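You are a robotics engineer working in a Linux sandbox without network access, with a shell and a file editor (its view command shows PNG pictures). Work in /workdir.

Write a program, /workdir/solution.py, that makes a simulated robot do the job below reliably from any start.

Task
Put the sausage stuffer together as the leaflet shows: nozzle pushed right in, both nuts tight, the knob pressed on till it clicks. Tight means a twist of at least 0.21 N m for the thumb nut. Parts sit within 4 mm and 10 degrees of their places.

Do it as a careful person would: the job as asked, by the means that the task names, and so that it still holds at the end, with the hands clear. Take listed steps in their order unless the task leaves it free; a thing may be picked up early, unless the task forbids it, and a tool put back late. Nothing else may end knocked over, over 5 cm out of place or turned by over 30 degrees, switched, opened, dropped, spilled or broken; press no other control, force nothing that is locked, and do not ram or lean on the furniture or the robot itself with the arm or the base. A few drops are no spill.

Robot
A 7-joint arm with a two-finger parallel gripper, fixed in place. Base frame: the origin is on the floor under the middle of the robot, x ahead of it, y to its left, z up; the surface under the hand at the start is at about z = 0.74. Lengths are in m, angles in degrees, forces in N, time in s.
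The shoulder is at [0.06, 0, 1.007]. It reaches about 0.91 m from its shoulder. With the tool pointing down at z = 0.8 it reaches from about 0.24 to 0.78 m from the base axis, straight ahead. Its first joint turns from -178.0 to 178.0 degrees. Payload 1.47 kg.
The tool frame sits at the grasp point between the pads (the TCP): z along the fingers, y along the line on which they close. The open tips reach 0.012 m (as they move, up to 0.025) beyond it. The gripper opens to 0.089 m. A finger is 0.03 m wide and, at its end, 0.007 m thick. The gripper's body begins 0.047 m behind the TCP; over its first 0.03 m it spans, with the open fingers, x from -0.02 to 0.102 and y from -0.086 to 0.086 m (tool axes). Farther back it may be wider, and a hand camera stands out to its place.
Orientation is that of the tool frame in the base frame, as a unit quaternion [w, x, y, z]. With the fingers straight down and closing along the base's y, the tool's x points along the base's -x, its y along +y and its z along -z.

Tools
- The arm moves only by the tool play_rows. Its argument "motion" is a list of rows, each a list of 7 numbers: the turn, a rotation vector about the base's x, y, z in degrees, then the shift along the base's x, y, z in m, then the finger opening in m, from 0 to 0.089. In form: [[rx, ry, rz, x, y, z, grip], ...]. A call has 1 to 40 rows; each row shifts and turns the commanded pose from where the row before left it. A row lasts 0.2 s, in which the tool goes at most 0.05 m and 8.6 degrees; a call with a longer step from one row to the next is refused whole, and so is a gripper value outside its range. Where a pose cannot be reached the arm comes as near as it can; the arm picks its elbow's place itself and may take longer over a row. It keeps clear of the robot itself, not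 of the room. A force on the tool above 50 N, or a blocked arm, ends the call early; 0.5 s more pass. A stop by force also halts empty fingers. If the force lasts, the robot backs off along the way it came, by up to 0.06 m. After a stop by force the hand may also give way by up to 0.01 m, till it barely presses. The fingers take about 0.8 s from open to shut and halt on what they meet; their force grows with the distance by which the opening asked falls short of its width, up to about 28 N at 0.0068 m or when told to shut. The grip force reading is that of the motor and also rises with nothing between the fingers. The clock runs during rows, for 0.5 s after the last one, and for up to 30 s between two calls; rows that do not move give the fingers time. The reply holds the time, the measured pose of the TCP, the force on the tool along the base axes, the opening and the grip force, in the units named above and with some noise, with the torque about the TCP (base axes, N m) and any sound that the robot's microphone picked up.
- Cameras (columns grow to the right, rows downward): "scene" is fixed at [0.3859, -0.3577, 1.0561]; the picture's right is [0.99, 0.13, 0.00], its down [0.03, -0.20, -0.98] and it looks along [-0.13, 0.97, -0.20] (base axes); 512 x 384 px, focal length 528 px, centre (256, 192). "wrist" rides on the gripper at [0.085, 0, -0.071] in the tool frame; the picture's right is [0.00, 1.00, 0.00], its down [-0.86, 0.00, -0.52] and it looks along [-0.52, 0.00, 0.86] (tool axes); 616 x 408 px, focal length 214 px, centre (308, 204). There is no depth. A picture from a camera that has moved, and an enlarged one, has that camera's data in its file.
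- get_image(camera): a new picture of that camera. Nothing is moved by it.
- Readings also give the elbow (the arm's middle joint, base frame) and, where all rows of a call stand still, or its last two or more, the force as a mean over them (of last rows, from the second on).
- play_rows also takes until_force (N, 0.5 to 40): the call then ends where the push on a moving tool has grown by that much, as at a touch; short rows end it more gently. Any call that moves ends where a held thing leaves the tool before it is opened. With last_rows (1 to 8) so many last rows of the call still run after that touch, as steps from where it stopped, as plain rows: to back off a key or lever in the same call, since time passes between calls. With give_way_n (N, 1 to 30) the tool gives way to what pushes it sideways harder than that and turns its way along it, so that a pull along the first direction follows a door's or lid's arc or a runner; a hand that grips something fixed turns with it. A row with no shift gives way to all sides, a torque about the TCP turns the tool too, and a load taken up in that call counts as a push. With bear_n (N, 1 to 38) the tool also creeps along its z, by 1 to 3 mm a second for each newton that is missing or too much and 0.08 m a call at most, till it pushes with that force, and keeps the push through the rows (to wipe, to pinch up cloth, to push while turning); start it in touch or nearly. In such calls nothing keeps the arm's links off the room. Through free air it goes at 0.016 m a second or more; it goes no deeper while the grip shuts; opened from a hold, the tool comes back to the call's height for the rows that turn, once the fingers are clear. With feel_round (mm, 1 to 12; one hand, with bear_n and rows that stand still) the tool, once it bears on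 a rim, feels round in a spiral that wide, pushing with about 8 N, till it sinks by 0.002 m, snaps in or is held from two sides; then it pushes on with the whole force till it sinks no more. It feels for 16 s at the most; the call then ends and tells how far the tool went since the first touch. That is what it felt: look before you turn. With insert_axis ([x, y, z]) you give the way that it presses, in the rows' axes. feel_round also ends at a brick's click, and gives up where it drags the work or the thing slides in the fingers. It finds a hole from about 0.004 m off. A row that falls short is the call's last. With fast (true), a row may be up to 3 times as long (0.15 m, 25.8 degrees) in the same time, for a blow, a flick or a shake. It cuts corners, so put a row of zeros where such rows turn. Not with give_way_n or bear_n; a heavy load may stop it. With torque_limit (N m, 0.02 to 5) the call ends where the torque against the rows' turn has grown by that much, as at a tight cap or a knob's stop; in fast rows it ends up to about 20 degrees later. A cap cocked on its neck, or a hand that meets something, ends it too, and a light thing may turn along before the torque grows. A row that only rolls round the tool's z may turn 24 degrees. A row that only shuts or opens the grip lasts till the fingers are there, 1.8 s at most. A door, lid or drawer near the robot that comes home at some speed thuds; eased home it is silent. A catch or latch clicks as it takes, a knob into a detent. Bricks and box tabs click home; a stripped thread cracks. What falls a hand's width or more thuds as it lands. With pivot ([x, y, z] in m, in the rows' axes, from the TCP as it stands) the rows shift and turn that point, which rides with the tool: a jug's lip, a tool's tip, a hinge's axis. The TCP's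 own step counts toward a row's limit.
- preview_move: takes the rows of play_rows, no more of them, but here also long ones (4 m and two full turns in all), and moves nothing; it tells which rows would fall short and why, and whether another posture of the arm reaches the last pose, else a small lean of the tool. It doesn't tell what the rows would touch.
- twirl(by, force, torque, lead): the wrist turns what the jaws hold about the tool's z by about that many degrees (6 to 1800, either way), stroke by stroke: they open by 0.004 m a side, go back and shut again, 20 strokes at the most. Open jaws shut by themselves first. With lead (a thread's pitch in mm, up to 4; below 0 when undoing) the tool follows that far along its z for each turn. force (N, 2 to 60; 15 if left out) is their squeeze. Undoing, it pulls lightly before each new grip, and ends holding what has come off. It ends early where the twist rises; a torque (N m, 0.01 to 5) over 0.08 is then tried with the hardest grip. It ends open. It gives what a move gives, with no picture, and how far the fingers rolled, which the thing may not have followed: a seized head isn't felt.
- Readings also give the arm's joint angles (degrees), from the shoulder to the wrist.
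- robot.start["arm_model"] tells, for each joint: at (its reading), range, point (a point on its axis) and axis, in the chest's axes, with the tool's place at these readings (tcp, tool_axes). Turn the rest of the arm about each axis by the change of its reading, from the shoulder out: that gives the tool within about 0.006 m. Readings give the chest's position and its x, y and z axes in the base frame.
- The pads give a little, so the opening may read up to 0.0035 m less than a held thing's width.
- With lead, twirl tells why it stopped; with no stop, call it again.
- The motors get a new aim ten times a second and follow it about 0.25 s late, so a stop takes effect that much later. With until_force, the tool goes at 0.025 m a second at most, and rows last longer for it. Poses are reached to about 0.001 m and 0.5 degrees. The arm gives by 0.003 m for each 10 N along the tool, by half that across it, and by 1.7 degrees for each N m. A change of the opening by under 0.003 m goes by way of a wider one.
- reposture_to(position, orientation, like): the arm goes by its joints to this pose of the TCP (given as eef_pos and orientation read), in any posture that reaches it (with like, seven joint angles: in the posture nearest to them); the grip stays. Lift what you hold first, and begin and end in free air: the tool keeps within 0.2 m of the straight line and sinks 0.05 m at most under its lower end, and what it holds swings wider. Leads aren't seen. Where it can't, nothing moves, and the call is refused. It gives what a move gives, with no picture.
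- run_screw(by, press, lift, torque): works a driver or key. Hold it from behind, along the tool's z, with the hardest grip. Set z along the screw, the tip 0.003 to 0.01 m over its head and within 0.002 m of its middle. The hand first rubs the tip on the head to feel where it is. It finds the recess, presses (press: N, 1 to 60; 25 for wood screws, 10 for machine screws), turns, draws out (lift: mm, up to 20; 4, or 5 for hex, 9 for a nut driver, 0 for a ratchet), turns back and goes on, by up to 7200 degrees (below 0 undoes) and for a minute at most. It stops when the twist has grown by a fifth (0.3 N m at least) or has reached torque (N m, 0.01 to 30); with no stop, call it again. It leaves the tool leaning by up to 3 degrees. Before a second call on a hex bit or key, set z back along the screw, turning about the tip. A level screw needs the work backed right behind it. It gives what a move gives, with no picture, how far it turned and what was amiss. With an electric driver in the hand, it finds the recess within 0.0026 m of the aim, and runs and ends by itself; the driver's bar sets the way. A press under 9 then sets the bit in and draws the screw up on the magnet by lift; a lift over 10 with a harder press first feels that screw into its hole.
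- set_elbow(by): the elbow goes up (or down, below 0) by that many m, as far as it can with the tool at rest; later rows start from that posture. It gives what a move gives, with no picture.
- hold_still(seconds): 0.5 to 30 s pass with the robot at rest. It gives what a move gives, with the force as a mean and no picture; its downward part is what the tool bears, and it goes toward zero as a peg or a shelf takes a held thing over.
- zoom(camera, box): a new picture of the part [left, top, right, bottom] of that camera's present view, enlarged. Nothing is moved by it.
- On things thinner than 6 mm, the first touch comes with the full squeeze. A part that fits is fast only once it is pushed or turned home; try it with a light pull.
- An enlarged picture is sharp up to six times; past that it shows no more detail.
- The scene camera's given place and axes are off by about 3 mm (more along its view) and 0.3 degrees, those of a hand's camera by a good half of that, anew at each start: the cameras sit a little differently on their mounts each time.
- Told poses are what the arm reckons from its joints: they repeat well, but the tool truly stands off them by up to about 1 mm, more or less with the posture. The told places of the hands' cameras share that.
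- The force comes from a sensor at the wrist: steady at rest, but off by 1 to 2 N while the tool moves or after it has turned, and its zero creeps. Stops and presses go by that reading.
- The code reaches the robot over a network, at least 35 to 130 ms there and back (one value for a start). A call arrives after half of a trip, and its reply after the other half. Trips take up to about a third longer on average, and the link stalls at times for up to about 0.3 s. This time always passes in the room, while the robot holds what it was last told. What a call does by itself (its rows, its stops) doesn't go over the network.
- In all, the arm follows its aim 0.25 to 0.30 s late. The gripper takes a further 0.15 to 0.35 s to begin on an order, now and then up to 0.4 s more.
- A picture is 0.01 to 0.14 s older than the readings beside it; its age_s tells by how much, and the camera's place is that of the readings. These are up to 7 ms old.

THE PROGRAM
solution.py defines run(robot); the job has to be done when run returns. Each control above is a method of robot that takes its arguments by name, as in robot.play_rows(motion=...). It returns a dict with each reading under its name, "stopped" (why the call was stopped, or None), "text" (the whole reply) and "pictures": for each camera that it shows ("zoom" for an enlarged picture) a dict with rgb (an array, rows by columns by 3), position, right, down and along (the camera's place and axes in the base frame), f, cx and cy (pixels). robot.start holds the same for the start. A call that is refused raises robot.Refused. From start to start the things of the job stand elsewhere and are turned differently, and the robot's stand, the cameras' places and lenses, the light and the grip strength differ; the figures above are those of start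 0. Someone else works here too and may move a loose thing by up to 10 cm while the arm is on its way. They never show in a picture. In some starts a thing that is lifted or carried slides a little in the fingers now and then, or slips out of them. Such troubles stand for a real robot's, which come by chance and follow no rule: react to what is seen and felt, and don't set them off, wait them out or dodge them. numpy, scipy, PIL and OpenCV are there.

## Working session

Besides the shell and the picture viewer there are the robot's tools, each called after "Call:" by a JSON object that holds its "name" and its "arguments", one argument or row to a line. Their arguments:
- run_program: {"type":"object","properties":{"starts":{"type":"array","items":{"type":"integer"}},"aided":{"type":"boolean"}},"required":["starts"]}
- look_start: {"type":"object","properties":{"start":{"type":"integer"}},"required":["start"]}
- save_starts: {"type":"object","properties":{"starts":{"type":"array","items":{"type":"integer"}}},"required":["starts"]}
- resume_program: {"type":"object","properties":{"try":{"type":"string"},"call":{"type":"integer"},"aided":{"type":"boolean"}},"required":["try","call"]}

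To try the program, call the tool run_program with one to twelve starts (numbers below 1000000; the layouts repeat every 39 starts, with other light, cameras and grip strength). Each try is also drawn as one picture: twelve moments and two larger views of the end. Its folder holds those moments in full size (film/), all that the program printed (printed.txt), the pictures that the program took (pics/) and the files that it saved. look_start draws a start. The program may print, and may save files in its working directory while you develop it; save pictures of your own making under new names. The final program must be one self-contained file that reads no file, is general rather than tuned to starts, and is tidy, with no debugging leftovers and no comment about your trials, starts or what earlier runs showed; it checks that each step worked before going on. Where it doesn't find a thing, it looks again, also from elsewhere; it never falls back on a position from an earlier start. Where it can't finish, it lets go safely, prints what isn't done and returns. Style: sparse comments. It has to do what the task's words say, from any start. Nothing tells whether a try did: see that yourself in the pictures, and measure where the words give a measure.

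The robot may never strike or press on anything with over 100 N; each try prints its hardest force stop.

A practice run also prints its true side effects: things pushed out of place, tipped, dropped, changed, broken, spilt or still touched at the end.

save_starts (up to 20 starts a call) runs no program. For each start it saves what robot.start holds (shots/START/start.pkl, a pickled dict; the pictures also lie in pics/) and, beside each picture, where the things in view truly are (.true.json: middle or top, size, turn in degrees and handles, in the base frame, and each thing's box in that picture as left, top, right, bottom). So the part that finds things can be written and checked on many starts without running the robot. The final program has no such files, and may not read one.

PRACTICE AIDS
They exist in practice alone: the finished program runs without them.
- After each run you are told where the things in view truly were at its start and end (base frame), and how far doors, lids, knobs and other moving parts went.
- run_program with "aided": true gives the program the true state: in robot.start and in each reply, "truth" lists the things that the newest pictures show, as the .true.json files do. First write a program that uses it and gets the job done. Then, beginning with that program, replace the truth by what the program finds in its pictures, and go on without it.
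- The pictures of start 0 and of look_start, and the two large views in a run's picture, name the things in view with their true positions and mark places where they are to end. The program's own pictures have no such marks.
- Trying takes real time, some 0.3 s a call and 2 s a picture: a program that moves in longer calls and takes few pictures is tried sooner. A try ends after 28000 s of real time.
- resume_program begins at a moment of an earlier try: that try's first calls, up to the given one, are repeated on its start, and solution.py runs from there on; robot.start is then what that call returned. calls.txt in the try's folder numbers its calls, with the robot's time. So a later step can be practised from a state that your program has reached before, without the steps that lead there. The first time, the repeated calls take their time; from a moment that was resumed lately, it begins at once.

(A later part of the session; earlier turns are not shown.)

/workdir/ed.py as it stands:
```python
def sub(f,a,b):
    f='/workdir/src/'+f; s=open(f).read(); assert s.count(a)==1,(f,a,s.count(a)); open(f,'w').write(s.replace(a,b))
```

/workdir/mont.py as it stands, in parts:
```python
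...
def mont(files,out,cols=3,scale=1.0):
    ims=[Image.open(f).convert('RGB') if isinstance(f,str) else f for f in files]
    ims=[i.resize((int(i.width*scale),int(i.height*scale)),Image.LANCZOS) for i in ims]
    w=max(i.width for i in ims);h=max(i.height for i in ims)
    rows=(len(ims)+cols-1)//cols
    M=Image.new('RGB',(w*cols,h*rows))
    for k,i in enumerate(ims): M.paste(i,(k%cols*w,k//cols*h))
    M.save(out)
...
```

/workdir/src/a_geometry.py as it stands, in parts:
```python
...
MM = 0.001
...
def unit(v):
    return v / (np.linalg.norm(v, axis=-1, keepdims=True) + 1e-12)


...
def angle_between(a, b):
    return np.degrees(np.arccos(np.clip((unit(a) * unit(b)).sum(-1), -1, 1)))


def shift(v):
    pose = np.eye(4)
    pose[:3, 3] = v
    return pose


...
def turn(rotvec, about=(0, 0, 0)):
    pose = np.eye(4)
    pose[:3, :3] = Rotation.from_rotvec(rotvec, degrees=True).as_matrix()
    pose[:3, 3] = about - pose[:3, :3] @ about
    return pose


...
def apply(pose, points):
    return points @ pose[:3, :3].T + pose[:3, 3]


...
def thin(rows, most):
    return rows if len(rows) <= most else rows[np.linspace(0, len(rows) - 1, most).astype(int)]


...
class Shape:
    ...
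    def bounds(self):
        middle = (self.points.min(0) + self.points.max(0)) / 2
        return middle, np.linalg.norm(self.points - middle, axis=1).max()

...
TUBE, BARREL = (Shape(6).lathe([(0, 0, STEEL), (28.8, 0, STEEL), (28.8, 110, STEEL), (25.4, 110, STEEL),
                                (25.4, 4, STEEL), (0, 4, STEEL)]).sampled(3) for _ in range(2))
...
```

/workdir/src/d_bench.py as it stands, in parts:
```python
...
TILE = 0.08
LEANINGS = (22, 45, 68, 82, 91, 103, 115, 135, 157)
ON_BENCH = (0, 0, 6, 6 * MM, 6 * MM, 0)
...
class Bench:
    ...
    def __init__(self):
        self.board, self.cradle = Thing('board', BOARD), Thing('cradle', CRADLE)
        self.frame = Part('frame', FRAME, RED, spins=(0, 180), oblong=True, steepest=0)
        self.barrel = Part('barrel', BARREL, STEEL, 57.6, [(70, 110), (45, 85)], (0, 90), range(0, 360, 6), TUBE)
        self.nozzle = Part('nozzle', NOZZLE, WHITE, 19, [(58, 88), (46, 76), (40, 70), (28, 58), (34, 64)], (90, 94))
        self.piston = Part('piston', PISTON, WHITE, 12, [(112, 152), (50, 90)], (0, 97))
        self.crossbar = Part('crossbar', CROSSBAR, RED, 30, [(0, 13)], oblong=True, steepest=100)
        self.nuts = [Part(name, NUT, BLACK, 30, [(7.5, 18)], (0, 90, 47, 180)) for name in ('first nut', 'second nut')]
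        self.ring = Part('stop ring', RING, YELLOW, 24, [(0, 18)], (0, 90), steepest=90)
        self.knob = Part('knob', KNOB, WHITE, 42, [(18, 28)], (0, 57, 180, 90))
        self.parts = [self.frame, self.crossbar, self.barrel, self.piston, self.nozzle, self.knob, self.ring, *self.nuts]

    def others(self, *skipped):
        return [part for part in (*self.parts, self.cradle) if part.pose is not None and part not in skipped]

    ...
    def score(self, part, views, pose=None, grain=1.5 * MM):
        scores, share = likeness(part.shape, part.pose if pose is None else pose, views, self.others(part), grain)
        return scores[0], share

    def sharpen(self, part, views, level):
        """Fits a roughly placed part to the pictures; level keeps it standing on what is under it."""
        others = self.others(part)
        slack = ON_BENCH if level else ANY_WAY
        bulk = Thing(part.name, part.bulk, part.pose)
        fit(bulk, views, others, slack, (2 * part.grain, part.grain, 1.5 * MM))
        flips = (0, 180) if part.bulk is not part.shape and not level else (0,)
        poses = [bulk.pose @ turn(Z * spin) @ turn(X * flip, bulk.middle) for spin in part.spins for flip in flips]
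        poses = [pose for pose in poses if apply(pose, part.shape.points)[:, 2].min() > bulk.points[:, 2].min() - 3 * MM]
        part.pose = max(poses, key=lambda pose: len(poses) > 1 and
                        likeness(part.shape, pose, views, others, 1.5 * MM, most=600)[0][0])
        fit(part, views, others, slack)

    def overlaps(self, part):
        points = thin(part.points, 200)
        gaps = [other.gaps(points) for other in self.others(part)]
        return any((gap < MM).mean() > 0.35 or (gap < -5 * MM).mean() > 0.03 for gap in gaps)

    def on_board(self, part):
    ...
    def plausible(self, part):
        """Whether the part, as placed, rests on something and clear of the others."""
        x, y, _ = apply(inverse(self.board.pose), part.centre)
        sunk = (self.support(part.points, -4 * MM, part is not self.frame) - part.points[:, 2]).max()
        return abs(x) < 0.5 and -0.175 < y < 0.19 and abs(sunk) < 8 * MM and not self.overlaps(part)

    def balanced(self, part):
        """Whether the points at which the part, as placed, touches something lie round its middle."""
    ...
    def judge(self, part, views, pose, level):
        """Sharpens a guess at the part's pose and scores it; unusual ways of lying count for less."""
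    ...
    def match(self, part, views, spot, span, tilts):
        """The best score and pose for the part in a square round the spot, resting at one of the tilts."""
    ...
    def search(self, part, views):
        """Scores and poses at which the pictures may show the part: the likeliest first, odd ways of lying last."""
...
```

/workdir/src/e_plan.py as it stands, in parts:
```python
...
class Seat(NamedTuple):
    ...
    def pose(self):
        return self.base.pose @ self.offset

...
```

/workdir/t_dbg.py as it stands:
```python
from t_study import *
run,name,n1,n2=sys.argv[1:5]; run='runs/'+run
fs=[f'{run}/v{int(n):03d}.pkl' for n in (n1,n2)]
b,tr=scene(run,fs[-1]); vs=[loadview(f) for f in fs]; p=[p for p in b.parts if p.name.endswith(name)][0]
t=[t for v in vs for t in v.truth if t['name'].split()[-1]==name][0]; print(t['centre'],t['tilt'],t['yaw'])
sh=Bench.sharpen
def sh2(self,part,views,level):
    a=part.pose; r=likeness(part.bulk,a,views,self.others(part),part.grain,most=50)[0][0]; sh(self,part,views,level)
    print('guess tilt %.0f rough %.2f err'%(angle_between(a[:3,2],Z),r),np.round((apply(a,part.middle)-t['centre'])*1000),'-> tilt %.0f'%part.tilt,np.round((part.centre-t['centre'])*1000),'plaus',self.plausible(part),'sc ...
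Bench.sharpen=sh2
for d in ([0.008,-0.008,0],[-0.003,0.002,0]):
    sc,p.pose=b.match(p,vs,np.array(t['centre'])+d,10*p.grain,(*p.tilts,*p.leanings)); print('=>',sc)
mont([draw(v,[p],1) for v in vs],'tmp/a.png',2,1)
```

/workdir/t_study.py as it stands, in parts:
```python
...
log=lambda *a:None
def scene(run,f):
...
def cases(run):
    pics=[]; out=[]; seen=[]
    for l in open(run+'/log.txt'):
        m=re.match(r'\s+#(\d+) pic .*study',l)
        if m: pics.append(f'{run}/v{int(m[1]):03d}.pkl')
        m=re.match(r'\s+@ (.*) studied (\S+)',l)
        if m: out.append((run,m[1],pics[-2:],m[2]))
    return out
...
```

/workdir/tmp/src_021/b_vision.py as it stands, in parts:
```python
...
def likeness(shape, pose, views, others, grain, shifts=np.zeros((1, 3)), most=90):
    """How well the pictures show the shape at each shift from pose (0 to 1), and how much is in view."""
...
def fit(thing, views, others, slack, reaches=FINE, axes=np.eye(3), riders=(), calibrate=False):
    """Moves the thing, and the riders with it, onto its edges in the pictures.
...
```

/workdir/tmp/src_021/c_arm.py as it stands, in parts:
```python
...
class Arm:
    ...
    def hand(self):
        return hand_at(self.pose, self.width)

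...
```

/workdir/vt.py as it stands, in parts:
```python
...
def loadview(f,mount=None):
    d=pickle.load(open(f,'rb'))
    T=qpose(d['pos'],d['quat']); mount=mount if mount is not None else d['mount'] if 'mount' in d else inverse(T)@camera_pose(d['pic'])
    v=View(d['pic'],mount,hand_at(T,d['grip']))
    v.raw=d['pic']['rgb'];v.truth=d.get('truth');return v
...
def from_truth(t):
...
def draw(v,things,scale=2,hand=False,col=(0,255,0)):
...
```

```bash
cd /workdir && export OMP_NUM_THREADS=1 && grep -n "study" runs/022_start53/log.txt | tail -12; grep -n "study\|studied" runs/022_start46/log.txt | tail -20; cat > t_dbg2.py <<'EOF'
from t_study import *
ims=[]
for run,name,n in (('022_start53','crossbar',186),('022_start46','barrel',164)):
    c=[c for c in cases('runs/'+run) if c[2][0].endswith(f'{n}.pkl')][0]
    run,name,fs,old=c; b,tr=scene(run,fs[-1]); vs=[loadview(f) for f in fs]; p=[p for p in b.parts if p.name==name][0]
    o=[v.eye for v in vs]; d=[unit(v.pose[:3,:3]@np.r_[(v.size/2-v.middle)/v.f,1]) for v in vs]
    c=np.mean([v.hand.pose[:3,3] for v in vs],0)
    sc,p.pose=b.match(p,vs,c,10*p.grain,(*p.tilts,*p.leanings)); print(sc,p.centre,p.tilt,b.score(p,vs),b.balanced(p),tr[[k for k in tr if k.endswith(name)][0]])
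    ims+=[draw(v,[p],1) for v in vs]
mont(ims,'tmp/a.png',2,1)
EOF
python3 t_dbg2.py
```

```text
214:  #142 pic wrist f=539 look<views_round<study
216:  #144 pic wrist f=656 look<views_round<study
228:  #153 pic wrist f=540 look<views_round<study
230:  #155 pic wrist f=656 look<views_round<study
242:  #164 pic wrist f=544 look<views_round<study
244:  #166 pic wrist f=665 look<views_round<study
256:  #175 pic wrist f=541 look<views_round<study
258:  #177 pic wrist f=659 look<views_round<study
270:  #186 pic wrist f=543 look<views_round<study
272:  #188 pic wrist f=669 look<views_round<study
284:  #197 pic wrist f=540 look<views_round<study
286:  #199 pic wrist f=670 look<views_round<study
187:  #134 pic wrist f=550 look<views_round<study
188:   @ barrel studied 0.00 none
191:  #136 pic wrist f=691 look<views_round<study
193:  #138 pic wrist f=697 look<views_round<study
195:   @ barrel studied 0.26 c=[518.  452.7 795. ] tilt=0.0 yaw=-1.5 ERR=[316.   46.7 -16. ] true tilt=16 yaw=-48.0
198:  #140 pic wrist f=600 look<views_round<study
200:  #142 pic wrist f=731 look<views_round<study
202:   @ barrel studied 0.30 c=[361.6 532.7 809. ] tilt=0.0 yaw=141.9 ERR=[159.6 126.7  -2. ] true tilt=16 yaw=-48.0
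213:  #152 pic wrist f=599 look<views_round<study
215:  #154 pic wrist f=532 look<views_round<study
216:   @ barrel studied 0.18 c=[500.  165.2 795. ] tilt=108.5 yaw=117.8 ERR=[ 298.  -240.8  -16. ] true tilt=16 yaw=-48.0
219:  #156 pic wrist f=533 look<views_round<study
221:  #158 pic wrist f=601 look<views_round<study
222:   @ barrel studied 0.13 c=[507.2 162.1 812.9] tilt=75.5 yaw=111.3 ERR=[ 305.2 -243.9    1.9] true tilt=16 yaw=-48.0
225:  #160 pic wrist f=546 look<views_round<study
227:  #162 pic wrist f=650 look<views_round<study
228:   @ barrel studied 0.26 c=[240.2 395.4 797.1] tilt=91.9 yaw=-131.4 ERR=[ 38.2 -10.6 -13.9] true tilt=16 yaw=-48.0
231:  #164 pic wrist f=640 look<views_round<study
233:  #166 pic wrist f=545 look<views_round<study
234:   @ barrel studied 0.29 c=[228.9 394.2 796.3] tilt=128.1 yaw=52.3 ERR=[ 26.9 -11.8 -14.7] true tilt=16 yaw=-48.0
0.5529033926134058 [0.3331557  0.46479504 0.77488817] 6.887712763991027 (np.float64(0.6029033926134059), np.float64(0.8888888888888888)) True {'name': 'stuffer crossbar', 'centre': [0.407, 0.533, 0.753], 'size': [0.16, 0.03, 0.013], 'yaw': -45.0, 'tilt': 30, 'foot_top_z': [0.74, 0.766]}
0.5151312770499455 [0.20434128 0.39491996 0.80843764] 19.642547502244096 (np.float64(0.5651312770499456), np.float64(1.0)) True {'name': 'stuffer barrel', 'centre': [0.202, 0.406, 0.811], 'size': [0.058, 0.08, 0.11], 'yaw': -48.0, 'tilt': 16, 'foot_top_z': [0.747, 0.875]}
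```

View /workdir/tmp/a.png

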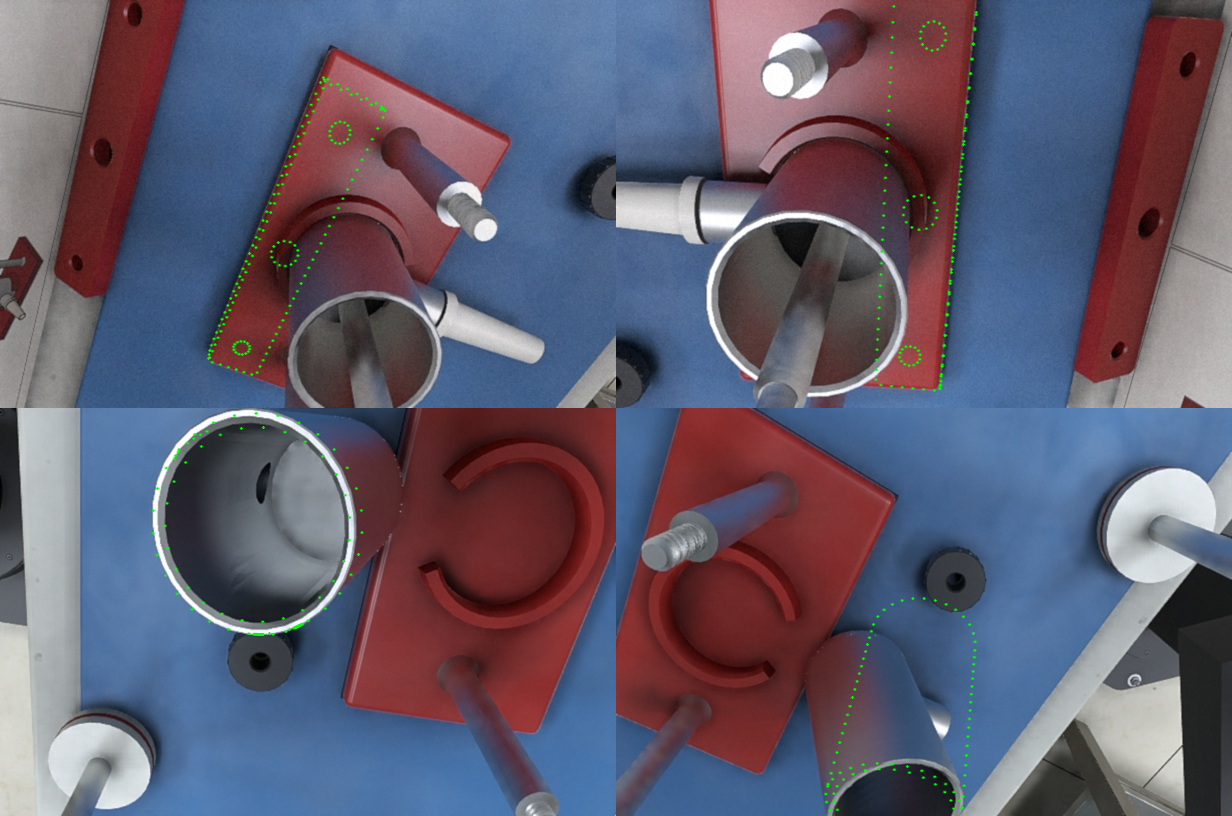

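```bash
cd /workdir && export OMP_NUM_THREADS=1 && cat > t_dbg3.py <<'EOF'
from t_study import *
run='runs/022_start46'; fs=[f'{run}/v164.pkl',f'{run}/v166.pkl']
b,tr=scene(run,fs[-1]); vs=[loadview(f) for f in fs]; p=b.barrel; t=tr['stuffer barrel']
res=[]
for az in range(0,360,20):
    pose=shift(t['centre'])@turn(Z*az)@turn(X*16)@shift(-p.bulk.bounds[0])
    r=likeness(p.bulk,pose,vs,b.others(p),p.grain,most=50)[0][0]
    s,q=b.judge(p,vs,pose,False)
    print(az,'rough %.2f'%r,'judge %.2f'%s,'score %.2f'%b.score(p,vs)[0],'tilt %.0f'%p.tilt,np.round((apply(p.pose,p.bulk.bounds[0])-t['centre'])*1000),b.plausible(p),b.balanced(p))
    res.append((b.score(p,vs)[0],p.pose))
p.pose=max(res,key=lambda r:r[0])[1]
mont([draw(v,[p],1) for v in vs],'tmp/a.png',2,1)
EOF
python3 t_dbg3.py; python3 t_dbg.py 022_start46 barrel 164 166 | grep -v "plaus False" | awk '$NF>0 && ($(NF-1)>0.42 || /=>/)'; python3 t_dbg3.py >/dev/null; sed -n 140,300p src/a_geometry.py
```

```text
0 rough 0.23 judge 0.50 score 0.60 tilt 164 [9. 8. 3.] True True
20 rough 0.32 judge 0.37 score 0.42 tilt 168 [3. 7. 2.] True True
40 rough 0.38 judge 0.00 score 0.39 tilt 172 [ -3.   1. -11.] False True
60 rough 0.45 judge 0.46 score 0.51 tilt 176 [-2. -1. -6.] True True
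80 rough 0.52 judge 0.00 score 0.43 tilt 11 [-6. -1. -9.] False True
100 rough 0.33 judge 0.00 score 0.45 tilt 168 [ -7.  -1. -11.] False True
120 rough 0.22 judge 0.00 score 0.45 tilt 173 [-3. -6. -9.] False True
140 rough 0.18 judge 0.45 score 0.50 tilt 171 [-1. -8. -5.] True True
160 rough 0.21 judge 0.00 score 0.38 tilt 173 [  3.   5. -10.] False True
180 rough 0.30 judge 0.00 score 0.35 tilt 172 [ -1.   6. -12.] False True
200 rough 0.45 judge 0.22 score 0.27 tilt 9 [6. 1. 2.] True True
220 rough 0.46 judge 0.49 score 0.54 tilt 169 [ 8. -3.  2.] True True
240 rough 0.45 judge 0.31 score 0.36 tilt 10 [ 8. -1.  0.] True True
260 rough 0.51 judge 0.40 score 0.45 tilt 10 [ 8. -1.  1.] True True
280 rough 0.33 judge 0.39 score 0.44 tilt 16 [12. -6. -2.] True True
300 rough 0.27 judge 0.42 score 0.47 tilt 10 [ 8. -1. -0.] True True
320 rough 0.20 judge 0.51 score 0.61 tilt 164 [9. 8. 4.] True True
340 rough 0.15 judge 0.48 score 0.58 tilt 164 [9. 8. 3.] True True
guess tilt 22 rough 0.56 err [5. 0. 0.] -> tilt 164 [ 2.  0. -6.] plaus True score 0.55 0.71
guess tilt 22 rough 0.56 err [ 4. -1.  0.] -> tilt 164 [ 1. -2. -6.] plaus True score 0.51 0.71
guess tilt 135 rough 0.54 err [10. -5. -6.] -> tilt 147 [14. -4. -8.] plaus True score 0.43 0.82
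=> 0.5011549283852863
guess tilt 22 rough 0.56 err [ 7. -2.  0.] -> tilt 165 [ 1.  1. -6.] plaus True score 0.45 0.72
guess tilt 22 rough 0.55 err [ 3. -1.  0.] -> tilt 165 [ 2.  1. -6.] plaus True score 0.46 0.72
guess tilt 22 rough 0.57 err [-9.  5.  0.] -> tilt 14 [-4.  9.  1.] plaus True score 0.55 0.79
guess tilt 135 rough 0.54 err [ 8. -5. -6.] -> tilt 147 [14. -4. -8.] plaus True score 0.43 0.82
guess tilt 14 rough 0.45 err [-4.  9.  1.] -> tilt 164 [-1. 15.  3.] plaus True score 0.61 0.71
=> 0.5099238953877218
        corners = np.array([corner[:2] for corner in profile], float)
        steps = np.roll(corners, -1, 0) - corners
        normals = unit(steps[:, ::-1] * [1, -1])
        for i, ((r, z), (dr, dz), (nr, nz)) in enumerate(zip(corners, steps, normals)):
            if r > 0:
                out = self._spokes(r, gap)
                before = out * normals[i - 1, 0] + Z * normals[i - 1, 1]
                self._edge(out * r + Z * z, np.cross(Z, out), before, out * nr + Z * nz, at)
            if dz < 0:
                continue
            for share in spread(np.hypot(dr, dz), self.spacing):
                radius, height = r + share * dr, z + share * dz
                out = self._spokes(radius, gap)
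                self._patch(out * radius + Z * height, out * nr + Z * nz, profile[i][2], at)
                if dz > 2 and not gap:
                    row = np.r_[apply(at, Z * height * MM), at[:3, 2], radius * MM, nr, nz]
                    self.flanks = np.concatenate([self.flanks, row[None]])
            if dz > 0:
                reach = (nr * r + nz * z) - nr * r * (1 - np.cos(np.pi / self.SIDES))
                sides = [(nr * np.cos(a), nr * np.sin(a), nz, -reach)
                         for a in np.arange(self.SIDES) * 2 * np.pi / self.SIDES]
                self._solid(sides + [(0, 0, -1, z), (0, 0, 1, -z - dz)], at)
        return self

    def block(self, low, high, colour, at=np.eye(4)):
        low, high = np.minimum(low, high), np.maximum(low, high)
        size, axes = high - low, np.eye(3)
        self._solid([(*-axes[i], low[i]) for i in range(3)] + [(*axes[i], -high[i]) for i in range(3)], at)
        for i, j, k in ((0, 1, 2), (1, 2, 0), (2, 0, 1)):
            line = low + np.outer(spread(size[i], self.spacing), axes[i] * size[i])
            sheet = (line[:, None] + np.outer(spread(size[j], self.spacing), axes[j] * size[j])).reshape(-1, 3)
            for a in (0, 1):
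                self._patch(sheet + a * axes[k] * size[k], axes[k] * (2 * a - 1), colour, at)
                for b in (0, 1):
                    points = line + a * axes[k] * size[k] + b * axes[j] * size[j]
                    self._edge(points, axes[i], axes[k] * (2 * a - 1), axes[j] * (2 * b - 1), at)
        return self

    def sampled(self, spacing):
        self.spacing = spacing
        return self

    def hole(self, x, radius, heights):
        out = self._spokes(radius)
        for height, facing in zip(heights, (-Z, Z)):
            self._edge(out * radius + X * x + Z * height, np.cross(Z, out), facing, -out, np.eye(4))
        self.skin = self.skin[np.hypot(self.skin[:, 0] / MM - x, self.skin[:, 1] / MM) > radius + 1]
        return self

    @cached_property
    def points(self):
        return np.concatenate([self.edges[:, 0], self.skin[:, :3]])

    @cached_property
    def bounds(self):
        middle = (self.points.min(0) + self.points.max(0)) / 2
        return middle, np.linalg.norm(self.points - middle, axis=1).max()

    def outline(self, eye):
        """Edge points facing the eye, as rows: point, tangent, whether it lies on a contour."""
        facing = np.einsum('nij,nj->ni', self.edges[:, 2:], eye - self.edges[:, 0]) > 0
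        rows = [np.c_[self.edges[:, 0], self.edges[:, 1], ~facing.all(1)][facing.any(1)]]
        centre, axis = self.flanks[:, :3], self.flanks[:, 3:6]
        radius, nr, nz = self.flanks[:, 6:].T[:, :, None]
        height = ((eye - centre) * axis).sum(1, keepdims=True)
        across = eye - centre - height * axis
        cosine = (nr * radius - nz * height) / (nr * np.linalg.norm(across, axis=1, keepdims=True) + 1e-9)
        for side in (-1, 1):
            out = cosine * unit(across) + side * np.sqrt(np.maximum(1 - cosine ** 2, 0)) * np.cross(axis, unit(across))
            found = np.c_[centre + radius * out, nr * axis - nz * out, np.ones(len(out))]
            rows.append(found[np.abs(cosine[:, 0]) < 1])
        rows = np.concatenate(rows)
        return rows[~blocked(self.solids, rows[:, :3], eye, -0.15 * MM)]

    def face(self, eye, most):
        """Some surface points that the eye sees, as rows: point, colour."""
        toward = (self.skin[:, 3:6] * unit(eye - self.skin[:, :3])).sum(1)
        rows = thin(self.skin[toward > 0.3], most)
        return rows[~blocked(self.solids, rows[:, :3], eye, -0.15 * MM)][:, [0, 1, 2, 6]]


# ---------------------------------------------------------------- the things

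POST_X = 64 * MM
OUTLET = shift(Z * 20 * MM) @ turn(X * 90)

BOARD = Shape(25).block((-440, -150, -14), (440, 150, 0), BLUE)
CRADLE = Shape().block((-18, -17, 4), (18, 1, 15), BLUE).block((-18, -17, 71), (18, 1, 82), BLUE)
FRAME = Shape(11).block((-89.7, -49.8, 0), (89.7, 49.8, 11.5), RED).sampled(5)
FRAME.lathe([(31, 14, RED), (36, 14, RED), (36, 27.5, RED), (31, 27.5, RED)], gap=29)
for post_x in (-POST_X, POST_X):
    FRAME.lathe([(0, 14, STEEL), (7, 14, STEEL), (7, 125, STEEL), (4, 125, STEEL), (4, 151, STEEL),
                 (3, 153, STEEL), (0, 153, STEEL)], shift(X * post_x))
TUBE, BARREL = (Shape(6).lathe([(0, 0, STEEL), (28.8, 0, STEEL), (28.8, 110, STEEL), (25.4, 110, STEEL),
                                (25.4, 4, STEEL), (0, 4, STEEL)]).sampled(3) for _ in range(2))
BARREL.lathe([(9.2, 28, STEEL), (12, 28, STEEL), (12, 51.5, STEEL), (9.2, 51.5, STEEL)], OUTLET)
NOZZLE = Shape().lathe([(4.5, 0, WHITE), (7.7, 0, WHITE), (7.7, 18, WHITE), (13, 18, WHITE), (13, 24.2, WHITE),
                        (10.2, 24.2, WHITE), (7.5, 87.7, WHITE), (4.5, 87.7, WHITE)])
PISTON = Shape(5).lathe([(0, 0, WHITE), (25.4, 0, STEEL), (25.4, 18, WHITE), (6, 18, STEEL), (6, 154.2, STEEL),
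                         (4, 154.2, STEEL), (4, 165.8, STEEL), (3, 167, STEEL), (0, 167, STEEL)])
CROSSBAR = Shape(5).block((-80, -15, 0), (80, 15, 13), RED)
CROSSBAR.hole(-64, 4.7, (0, 13)).hole(0, 7, (0, 13)).hole(64, 4.7, (0, 13))
NUT = Shape(3).lathe([(4.2, 0, YELLOW), (8, 0, YELLOW), (8, 7.5, BLACK), (15, 7.5, BLACK), (15, 18, BLACK),
                      (4.2, 18, BLACK)])
RING = Shape(3).lathe([(6.5, 0, YELLOW), (12, 0, YELLOW), (12, 17.8, YELLOW), (6.5, 17.8, YELLOW)])
KNOB = Shape().lathe([(4.5, 0, WHITE), (10, 0, WHITE), (10, 18, WHITE), (21, 18, WHITE), (21, 28.2, WHITE),
                      (15, 34, WHITE), (0, 34, WHITE)])


def finger_reach(opening):
    """How far the finger tips stand beyond the TCP."""
    return np.sqrt(0.055 ** 2 - (opening / 2 - 0.009) ** 2) - 0.030


@lru_cache(maxsize=None)
def hand_shape(opening_mm):
    half, tip = opening_mm / 2, finger_reach(opening_mm * MM) / MM
    hand = Shape(9)
    for side in (-1, 1):
        hand.block((-15, side * half, tip - 40), (15, side * (half + 8), tip), BLACK)
        hand.block((-16, side * half, tip - 56), (16, side * (half + 20), tip - 34), BLACK)
        hand.block((-16, side * 10, -95), (16, side * max(half + 42, 60), tip - 50), BLACK)
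    hand.sampled(20)
    hand.block((-29, -52, -85), (29, 52, -47), WHITE)
    hand.block((-40, -54, -185), (40, 54, -85), WHITE)
    hand.block((-60, -19, -124), (-30, 19, -80), BLACK)
    hand.block((30, -8, -136), (90, 8, -88), BLACK)
    hand.block((72, -16, -106), (113, 16, -63), BLACK)
    hand.block((-55, -55, -290), (55, 55, -185), WHITE)
    return hand


class Thing:
    """A shape with its present pose; pose is None while it is lost."""

    def __init__(self, name, shape, pose=None):
        self.name, self.shape, self.pose = name, shape, pose
        self.middle, self.radius = shape.bounds

    @property
    def centre(self):
        return apply(self.pose, self.middle)

    @property
    def solids(self):
        return self.shape.solids @ inverse(self.pose)

    @property
    def points(self):
        return apply(self.pose, self.shape.points)

    def gaps(self, points):
        """About how far outside this thing each point lies."""
        solids = self.solids
        return (solids[..., :3] @ points.T + solids[..., 3:]).max(1).min(0)


def hand_at(pose, opening):
    return Thing('hand', hand_shape(round(opening / MM)), pose)
```

View /workdir/tmp/a.png

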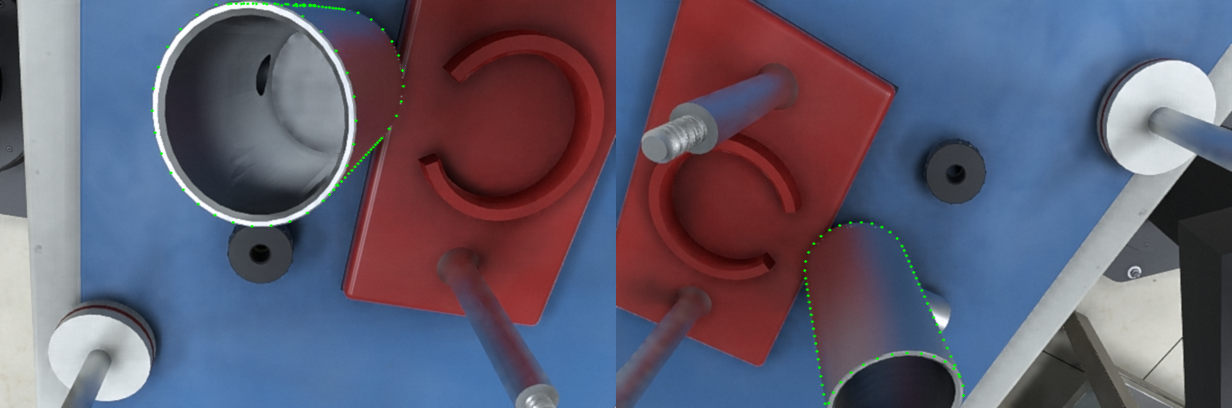

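```bash
cd /workdir && cat > tmp/p1.py <<'EOF'
from ed import sub
sub('d_bench.py', '''part.bulk is not part.shape and not level else (0,)''', '''part.bulk is not part.shape and abs(bulk.pose[2, 2]) < 0.5 else (0,)''')
sub('d_bench.py', '''range(0, 360, 6), TUBE)''', '''range(0, 360, 6), TUBE,
                           steepest=120)''')
sub('d_bench.py', '''        points = thin(part.points, 200)
        gaps = [other.gaps(points) for other in self.others(part)]
        return any((gap < MM).mean() > 0.35 or (gap < -5 * MM).mean() > 0.03 for gap in gaps)
''', '''        skin = thin(part.shape.skin, 200)
        core = apply(part.pose, skin[:, :3] - 4 * MM * skin[:, 3:6])
        return any((other.gaps(core) < -1.5 * MM).mean() > 0.04 for other in self.others(part, self.cradle))
''')
sub('d_bench.py', '''LEANINGS = (22, 45,''', '''LEANINGS = (14, 28, 45,''')
EOF
python3 tmp/p1.py && export OMP_NUM_THREADS=1 && sh build.sh dev && python3 t_dbg2.py; cat t_ly3.py; cat t_rec.py; cat e7.py; cat src/z_dev.py
```

```text
1803 solution.py
from t_ly2 import *
for s in (44,45,46,47,49):
    fs=sorted(glob.glob(f'runs/021_start{s}/v*.pkl')); groups=[]; prev=False
    for f in fs:
        d=pickle.load(open(f,'rb')); loc=d['who'].startswith('look<locate')
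        if loc:
            if not prev: groups.append([])
            groups[-1].append((f,d))
        prev=loc
    n=0
    for g in groups:
        t=[t for f,d in g for t in d['truth'] or [] if 'barrel' in t['name'] and t['tilt']>30]
        if not t or n>2: continue
        n+=1
        vs=[loadview(f) for f,d in g][:4]; b=bench_from(vs[0],s); p=b.barrel; t0=time.time()
        found=b.search(p,vs)
        print(s,g[0][0][-8:],len(g),t[0]['centre'],[(round(sc,2),np.round((apply(P,p.middle)-t[0]['centre'])*1000).tolist(),round(angle_between(P[:3,2],Z))) for sc,P in found[:4]],f'{time.time()-t0:.0f}s')
# offline: can a dropped part be brought back, from random resting poses?
from t_plan import *
import multiprocessing as mp
def seq(b):
    fr=b.frame
    return [(b.barrel,Seat(fr,shift(Z*.014),.014,(0,))),(b.nozzle,Seat(b.barrel,OUTLET@shift(Z*.0335),.018,(0,))),(b.piston,Seat(b.barrel,shift(Z*.004),.106)),(b.crossbar,Seat(fr,shift(Z*.125),.06,(0,180))),
      (b.nuts[0],Seat(fr,shift([POST_X,0,.146]),.007)),(b.nuts[1],Seat(fr,shift([-POST_X,0,.146]),.007)),(b.ring,Seat(b.piston,shift(Z*.12),.047)),(b.knob,Seat(b.piston,shift(Z*.157),.01))]
def trial(arg):
    k,tilt,seed=arg; rng=np.random.default_rng(seed)
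    b=None
    while b is None or any(p.pose is None for p in b.parts): s=int(rng.integers(26)); b=bench_of(s)
    pl=Planner(b); tool=pl.lookout(b.frame.centre,1.0,0); sq=seq(b)
    for p,seat in sq[:k]: p.pose=seat.pose; p.seat=seat
    p,seat=sq[k]
    while True:
        loc=np.array([rng.uniform(-.16,.16),rng.uniform(-.12,.085),0]); spot=apply(b.frame.pose,loc)
        R=turn(Z*rng.uniform(0,360))@turn(X*tilt)@turn(Z*(rng.choice([70,-70]) if p is b.barrel and tilt==90 else 0))
        P=R@shift(-p.middle); p.pose=shift([*spot[:2],b.support(spot)-apply(P,p.shape.points)[:,2].min()])@P
        pts=p.points
        if np.ptp(b.support(pts))>0: continue
        if min((o.solids[...,:3]@pts.T+o.solids[...,3:]).max(1).min() for o in b.others(p) if o is not b.frame or b.support(spot)<0.76)>0.001 and not (b.support(spot)>0.76 and (b.frame.solids[1:,:,:3]@pts.T+b.frame.solids[1:,:,3:]).max(1).min()<0.001): break
    t0=time.time(); out=''; az=wrap(facing(p.pose)-facing(b.frame.pose))
    def move(seats):
        nonlocal out
        def one(seats):
            nonlocal out
            plan=pl.plan(p,seats,tool)
            if not plan:
                keep={o:o.pose for o in b.loose(p)}
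                for o in keep: o.pose=None
                plan=pl.plan(p,seats,tool); out+='B'
                for o in keep: o.pose=keep[o]
            if not plan: out+=' FAIL'; return False
            p.pose=plan.seat.pose; out+=' %.0f>%.0f'%(station(plan.pick)[4],station(plan.place)[4]); return True
        if not pl.feasible(p,seats,tool,b.loose(p)):
            out+=' S'
            if not one(pl.stages(p,seats,tool)): return False
        return one(seats)
    for _ in range(2):
        ok=True
        for t,beyond in ((90,120),(0,10)):
            if ok and p.tilts[0]==0 and p.tilt>beyond: ok=move(pl.parking(p,t))
        ok=ok and move([seat])
        if ok: break
        t1=time.time(); sh=pl.shove(p)
        if not sh: out+=' NOSHOVE'; break
        out+=' SHOVE %.0fmm lean %.0f %.0fs'%(np.linalg.norm(sh[1])*1000,station(sh[0])[4],time.time()-t1)
        p.pose=shift(sh[1]-0.015*unit(sh[1]))@p.pose; p.pose=raised(p.pose,(b.support(p.points)-p.points[:,2]).max())
    return ok,f'{p.name} {tilt} seed {seed} start {s} r={station(b.frame.pose)[0]:.2f} loc {np.round(loc[:2]*1000)} az {az:.0f} {out} {time.time()-t0:.0f}s'
if __name__=='__main__':
    n=int(sys.argv[1]); cases=[(0,0),(0,90),(0,180),(1,94),(2,0),(2,97),(3,0),(5,0),(5,47),(5,90),(5,180),(6,0),(6,90),(7,0),(7,57),(7,90),(7,180)]
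    if len(sys.argv)>2: cases=eval(sys.argv[2])
    with mp.Pool(os.cpu_count()) as pool:
        for k,t in cases:
            r=pool.map(trial,[(k,t,1000*k+t*50+i) for i in range(n)])
            print('==',k,t,sum(o for o,_ in r),'/',n,flush=True)
            for o,m in r:
                if not o or 'SHOVE' in m: print('   ',o,m)


# ======== drop test: lets each listed part go once on its way, skips the twirls
import os as _os, random as _rnd
_START = int(re.findall(r'start(\d+)', _os.getcwd())[-1]) if re.findall(r'start(\d+)', _os.getcwd()) else 0
_RNG = _rnd.Random(_START)
_DROPS = set(_RNG.sample(['barrel', 'nozzle', 'piston', 'crossbar', 'first nut', 'second nut', 'stop ring', 'knob'], 4))
_insert = Job.insert
def _insert2(self, seat):
    load, arm = self.load, self.arm
    if seat.depth and load.name in _DROPS:
        _DROPS.discard(load.name)
        poses = self.route(arm.aim, self.entry(seat, 0.015))
        if poses:
            k = max(1, int(len(poses) * _RNG.uniform(0.1, 0.9)))
            arm.follow(poses[:k], 0.025)
            print('DROP', load.name, np.round(arm.pose[:3, 3], 3))
            log('DROP', load.name)
            arm.opening = min(load.width + 0.02, WIDE_OPEN)
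            arm.follow(poses[k:k + 2], 0.025, rest=3)
            raise Slip('test drop')
    return _insert(self, seat)
Job.insert = _insert2
def _screw(self, nut, x):
    if not nut.seat:
        self.install(nut, Seat(self.bench.frame, shift([x, 0, 146 * MM]), 7 * MM))
Job.screw_on = _screw


# ======== development hooks (not part of the final program)
import pickle as _pk, time as _tm, sys as _sys
from PIL import Image as _Im
_LOG = open('log.txt', 'w', buffering=1)
def log(*a): print(*a, file=_LOG)
_N = [0]; _T0 = _tm.time(); _TRUTH = {}
def _note_truth(r):
    for t in r.get('truth') or []: pass
    if r.get('truth'): _TRUTH['now'] = r['truth']
class _Robot:
    def __init__(s, r):
        s.r = r; s.Refused = r.Refused; s.start = r.start; s.last = r.start; s.n = 0
        _note_truth(r.start)
    def __getattr__(s, name):
        def f(**k):
            r = getattr(s.r, name)(**k); s.n += 1; _note_truth(r)
            fr = _sys._getframe(1); names = []
            while fr and len(names) < 12:
                names.append(fr.f_code.co_name); fr = fr.f_back
            who = '<'.join([n for n in names if n not in ('call', 'play', '<genexpr>', 'follow', '<listcomp>', 'run', '_run', '<module>', '_run_code', '_run_module_as_main')][:3])
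            if name in ('get_image', 'zoom'):
                p = list(r['pictures'].values())[-1] if name == 'get_image' else r['pictures']['zoom']
                _pk.dump(dict(pic=p, pos=s.last['eef_pos'], quat=s.last['orientation'], grip=s.last['grip_width'], truth=r.get('truth'), camera=k['camera'], who=who, mount=_JOB[0].arm.wrist_view.mount.copy()), open(f'v{s.n:03d}.pkl', 'wb'))
                log(f'  #{s.n} pic {k["camera"]} f={p["f"]:.0f} {who}')
            elif 'eef_pos' in r:
                s.last = r
                extra = [l for l in r['text'].split('\n') if l.split(':')[0] not in ('time_s', 'eef_pos', 'orientation', 'contact_force', 'moment', 'grip_width', 'grip_force', 'joint angles', 'elbow', 'chest position', 'chest axes', "joints allow a turn about the tool's z of", 'mean force', 'stops so far') and l != r['stopped'] and l]
                log(f'  #{s.n} {who} t={r["time_s"]:.0f}/{_tm.time()-_T0:.0f} p={r["eef_pos"]} F={r["contact_force"]} g={r["grip_width"]} q={[round(x) for x in r["joint angles"]]}', (r['stopped'] or '')[:70], *extra)
            return r
        return f
_JOB = []
_init = Job.__init__
def _init2(self, robot): _JOB.append(self); _init(self, robot)
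Job.__init__ = _init2
_run = run
def run(robot):
    _run(_Robot(robot))
def report(part, tag):
    if part.pose is None: return log(f'   @ {part.name} {tag} none')
    tr = [t for t in _TRUTH.get('now', []) if t['name'].split()[-1] == part.name.split()[-1]]
    msg = f'   @ {part.name} {tag} c={np.round(part.centre * 1000, 1)} tilt={part.tilt:.1f} yaw={bearing(part.pose[:3, 0]):.1f}'
    if tr:
        t = min(tr, key=lambda t: np.linalg.norm(t['centre'] - part.centre))
        msg += f" ERR={np.round((part.centre - t['centre']) * 1000, 1)} true tilt={t['tilt']} yaw={t['yaw']}"
    log(msg)Traceback (most recent call last):
  File "/workdir/t_dbg2.py", line 8, in <module>
    sc,p.pose=b.match(p,vs,c,10*p.grain,(*p.tilts,*p.leanings)); print(sc,p.centre,p.tilt,b.score(p,vs),b.balanced(p),tr[[k for k in tr if k.endswith(name)][0]])
                                                                          ^^^^^^^^
  File "core", line 281, in centre
  File "core", line 68, in apply
TypeError: 'NoneType' object is not subscriptable
```

```bash
cd /workdir && cat > t_srch.py <<'EOF'
# replay the searches after drops: rank of the true place among the candidates
from t_study import *
from itertools import islice
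def groups(run):
    out=[]; pics=[]; prev=False; names=set(); step=0
    for l in open(run+'/log.txt'):
        step+=l.startswith('STEP')
        m=re.match(r'\s+#(\d+) pic .*look<locate',l)
        if m:
            if not prev: pics=[]; names=set()
            pics.append(f'{run}/v{int(m[1]):03d}.pkl'); prev=True
        elif re.match(r'\s+@',l) or 'pic' in l: prev=False
        m=re.match(r'\s+@ (.*) candidate',l)
        if m and m[1] not in names and int(pics[0][-7:-4])>25: names.add(m[1]); out.append((run,m[1],list(pics)[-4:]))
    return out
def two(c):
    run,name,fs=c; b,tr=scene(run,fs[-1]); vs=[loadview(f) for f in fs]; p=[p for p in b.parts if p.name==name][0]
    ts={t['name']:t for v in vs for t in v.truth}
    for t in ts.values():
        n=t['name'].split()[-1]
        q={'ring':b.ring,'knob':b.knob}.get(n)
        if q is not None and t['tilt']<3: q.pose=from_truth(t).pose
    ts=[t for t in ts.values() if t['name'].split()[-1]==name.split()[-1]]
    fit(b.board,vs,b.others(p),(0,0,3,0.03,0.03,0),(30*MM,15*MM,6*MM,3*MM))
    t0=time.time(); res=[]; ok=False
    for sc,P in islice(b.search(p,vs),6):
        e=min([np.linalg.norm(apply(P,p.middle)-t['centre']) for t in ts],default=9)
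        res.append((round(float(sc),2),round(e*1000),round(angle_between(P[:3,2],Z))))
        if e<0.025: ok=True; break
    return ok and len(res)<3,f"{fs[0][5:]} {name} {[(t['centre'],t['tilt']) for t in ts]} {res} {time.time()-t0:.0f}s"
if __name__=='__main__':
    cs=[c for r in sys.argv[1:] for c in groups(r.rstrip('/'))]; n=0
    with mp.Pool(2) as pool:
        for good,m in pool.imap(two,cs):
            n+=good; print('ok ' if good else 'BAD',m,flush=True)
    print(n,len(cs))
EOF
export OMP_NUM_THREADS=1; time python3 t_srch.py runs/022_*
```

```text
BAD 022_start41/v087.pkl nozzle [([0.393, 0.234, 0.769], 100)] [(0.58, 116, 25), (0.56, 333, 24), (0.55, 2, 100)] 205s
BAD 022_start41/v134.pkl piston [([0.499, -0.103, 0.016], 98)] [(0.53, 1067, 26), (0.5, 1146, 13), (0.48, 1066, 27), (0.46, 955, 28), (0.43, 832, 27), (0.41, 905, 100)] 133s
BAD 022_start41/v157.pkl piston [([0.499, -0.103, 0.016], 98)] [(0.34, 765, 96), (0.33, 753, 93), (0.32, 758, 90), (0.32, 1110, 27), (0.32, 759, 101), (0.3, 779, 96)] 143s
BAD 022_start41/v182.pkl piston [([0.499, -0.103, 0.016], 98)] [(0.44, 905, 28), (0.43, 850, 26), (0.43, 1016, 24), (0.42, 840, 29), (0.42, 847, 30), (0.41, 799, 98)] 133s
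ok  022_start44/v037.pkl barrel [([0.712, 0.225, 0.809], 0)] [(0.48, 2, 0)] 22s
ok  022_start44/v153.pkl first nut [([0.54, -0.08, 0.763], 0)] [(0.88, 1, 0)] 0s
ok  022_start44/v218.pkl stop ring [([0.479, -0.016, 0.763], 0)] [(0.65, 1, 0)] 0s
ok  022_start44/v262.pkl knob [([0.52, -0.262, 0.771], 0)] [(0.83, 1, 0)] 0s
ok  022_start45/v037.pkl barrel [([0.113, 0.461, 0.809], 0)] [(0.52, 1, 0)] 24s
ok  022_start45/v061.pkl barrel [([0.113, 0.461, 0.809], 0)] [(0.59, 0, 0)] 22s
ok  022_start45/v154.pkl piston [([0.523, 0.419, 0.768], 99)] [(0.69, 1, 99)] 5s
ok  022_start45/v256.pkl crossbar [([0.496, 0.349, 0.76], 0)] [(0.97, 1, 0)] 1s
ok  022_start45/v301.pkl first nut [([0.405, 0.248, 0.763], 0)] [(0.93, 0, 0)] 0s
ok  022_start45/v366.pkl stop ring [([0.236, 0.467, 0.763], 0)] [(0.73, 1, 0)] 0s
ok  022_start46/v045.pkl barrel [([0.153, 0.384, 0.779], 90)] [(0.54, 1, 90)] 78s
Still running in the background as job /tmp/bash_jobs.1000/2e92f94d09bc (pid 6908).
```

```bash
cat /tmp/bash_jobs.1000/2e92f94d09bc/stdout | tail -n +15
```

```text
ok  022_start46/v045.pkl barrel [([0.153, 0.384, 0.779], 90)] [(0.54, 1, 90)] 78s
BAD 022_start46/v095.pkl barrel [([0.202, 0.406, 0.811], 16)] [(0.61, 455, 43), (0.59, 331, 18), (0.51, 471, 50), (0.49, 323, 20), (0.48, 487, 32), (0.46, 142, 24)] 386s
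BAD 022_start46/v120.pkl barrel [([0.202, 0.406, 0.811], 16)] [(0.55, 490, 41), (0.54, 490, 103), (0.46, 383, 22), (0.46, 358, 29), (0.45, 228, 26), (0.45, 383, 24)] 459s
```

```bash
cd /workdir; kill -- -$(cat /tmp/bash_jobs.1000/2e92f94d09bc/pid); for r in runs/0{17,18,19,21,22}_*; do [ -f $r/log.txt ] && grep -q "left the tool\|DROP" $r/log.txt && python3 - $r <<'EOF'
import re,sys,numpy as np
r=sys.argv[1]; last=None; pend=None
for l in open(r+'/log.txt'):
    m=re.search(r' p=(\[.*?\])',l)
    if m: last=eval(m[1])
    if 'left the tool' in l and not pend: pend=('real',last)
    if l.startswith('DROP'): pend=('test',last)
    m=re.match(r'\s+@ (.*) candidate (\S+) c=\[(.*?)\].*ERR=\[(.*?)\] true tilt=(\d+)',l)
    if m and pend:
        t=np.array(m[3].split(),float)-np.array(m[4].split(),float)
        print(r[5:],pend[0],m[1],'z %.3f'%pend[1][2],'dist %.0f'%np.linalg.norm(t[:2]-np.array(pend[1][:2])*1000),'tilt',m[5],'z',t[2].round()); pend=None
EOF
done
```

```text
018_start3 real barrel z 1.005 dist 29 tilt 0 z 809.0
018_start3 real knob z 0.997 dist 83 tilt 57 z 771.0
019_start11 real stop ring z 0.953 dist 71 tilt 0 z 763.0
019_start18 real second nut z 0.951 dist 45 tilt 180 z 763.0
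019_start3 real second nut z 0.799 dist 1 tilt 0 z 763.0
021_start41 test barrel z 1.002 dist 76 tilt 90 z 779.0
021_start41 test nozzle z 0.838 dist 53 tilt 95 z 765.0
021_start41 test piston z 0.995 dist 287 tilt 98 z 16.0
021_start44 test barrel z 1.013 dist 73 tilt 90 z 779.0
021_start45 test barrel z 0.926 dist 113 tilt 90 z 782.0
021_start46 real barrel z 1.028 dist 130 tilt 90 z 779.0
021_start47 test barrel z 1.026 dist 123 tilt 90 z 780.0
021_start49 test barrel z 1.011 dist 59 tilt 90 z 793.0
021_start51 test barrel z 0.925 dist 2 tilt 0 z 809.0
021_start51 test nozzle z 0.927 dist 55 tilt 95 z 765.0
021_start53 test barrel z 1.041 dist 105 tilt 90 z 779.0
021_start53 test nozzle z 0.955 dist 17 tilt 101 z 769.0
021_start53 test piston z 1.074 dist 91 tilt 104 z 777.0
021_start53 test crossbar z 0.994 dist 60 tilt 0 z 760.0
022_start41 test nozzle z 0.866 dist 7 tilt 100 z 769.0
022_start41 test piston z 0.962 dist 250 tilt 98 z 16.0
022_start44 test barrel z 0.876 dist 18 tilt 0 z 809.0
022_start44 test first nut z 0.810 dist 22 tilt 0 z 763.0
022_start44 test stop ring z 0.824 dist 2 tilt 0 z 763.0
022_start44 test knob z 0.810 dist 16 tilt 0 z 771.0
022_start45 test piston z 0.928 dist 111 tilt 99 z 768.0
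022_start45 test crossbar z 0.903 dist 15 tilt 0 z 760.0
022_start45 test first nut z 0.811 dist 19 tilt 0 z 763.0
022_start45 test stop ring z 0.848 dist 2 tilt 0 z 763.0
022_start46 test barrel z 0.898 dist 84 tilt 90 z 779.0
022_start46 real barrel z 0.892 dist 102 tilt 16 z 811.0
022_start47 test barrel z 0.879 dist 32 tilt 0 z 809.0
022_start47 real nozzle z 0.829 dist 26 tilt 123 z 784.0
022_start49 test barrel z 0.876 dist 29 tilt 0 z 809.0
022_start49 test nozzle z 0.818 dist 9 tilt 95 z 765.0
022_start49 test piston z 1.036 dist 58 tilt 98 z 16.0
022_start51 real nozzle z 0.827 dist 80 tilt 85 z 777.0
022_start51 test crossbar z 0.812 dist 11 tilt 0 z 760.0
022_start51 test first nut z 0.936 dist 38 tilt 180 z 763.0
022_start51 test second nut z 0.865 dist 36 tilt 0 z 763.0
022_start51 test stop ring z 0.889 dist 36 tilt 0 z 763.0
022_start53 test crossbar z 0.985 dist 129 tilt 30 z 753.0
```

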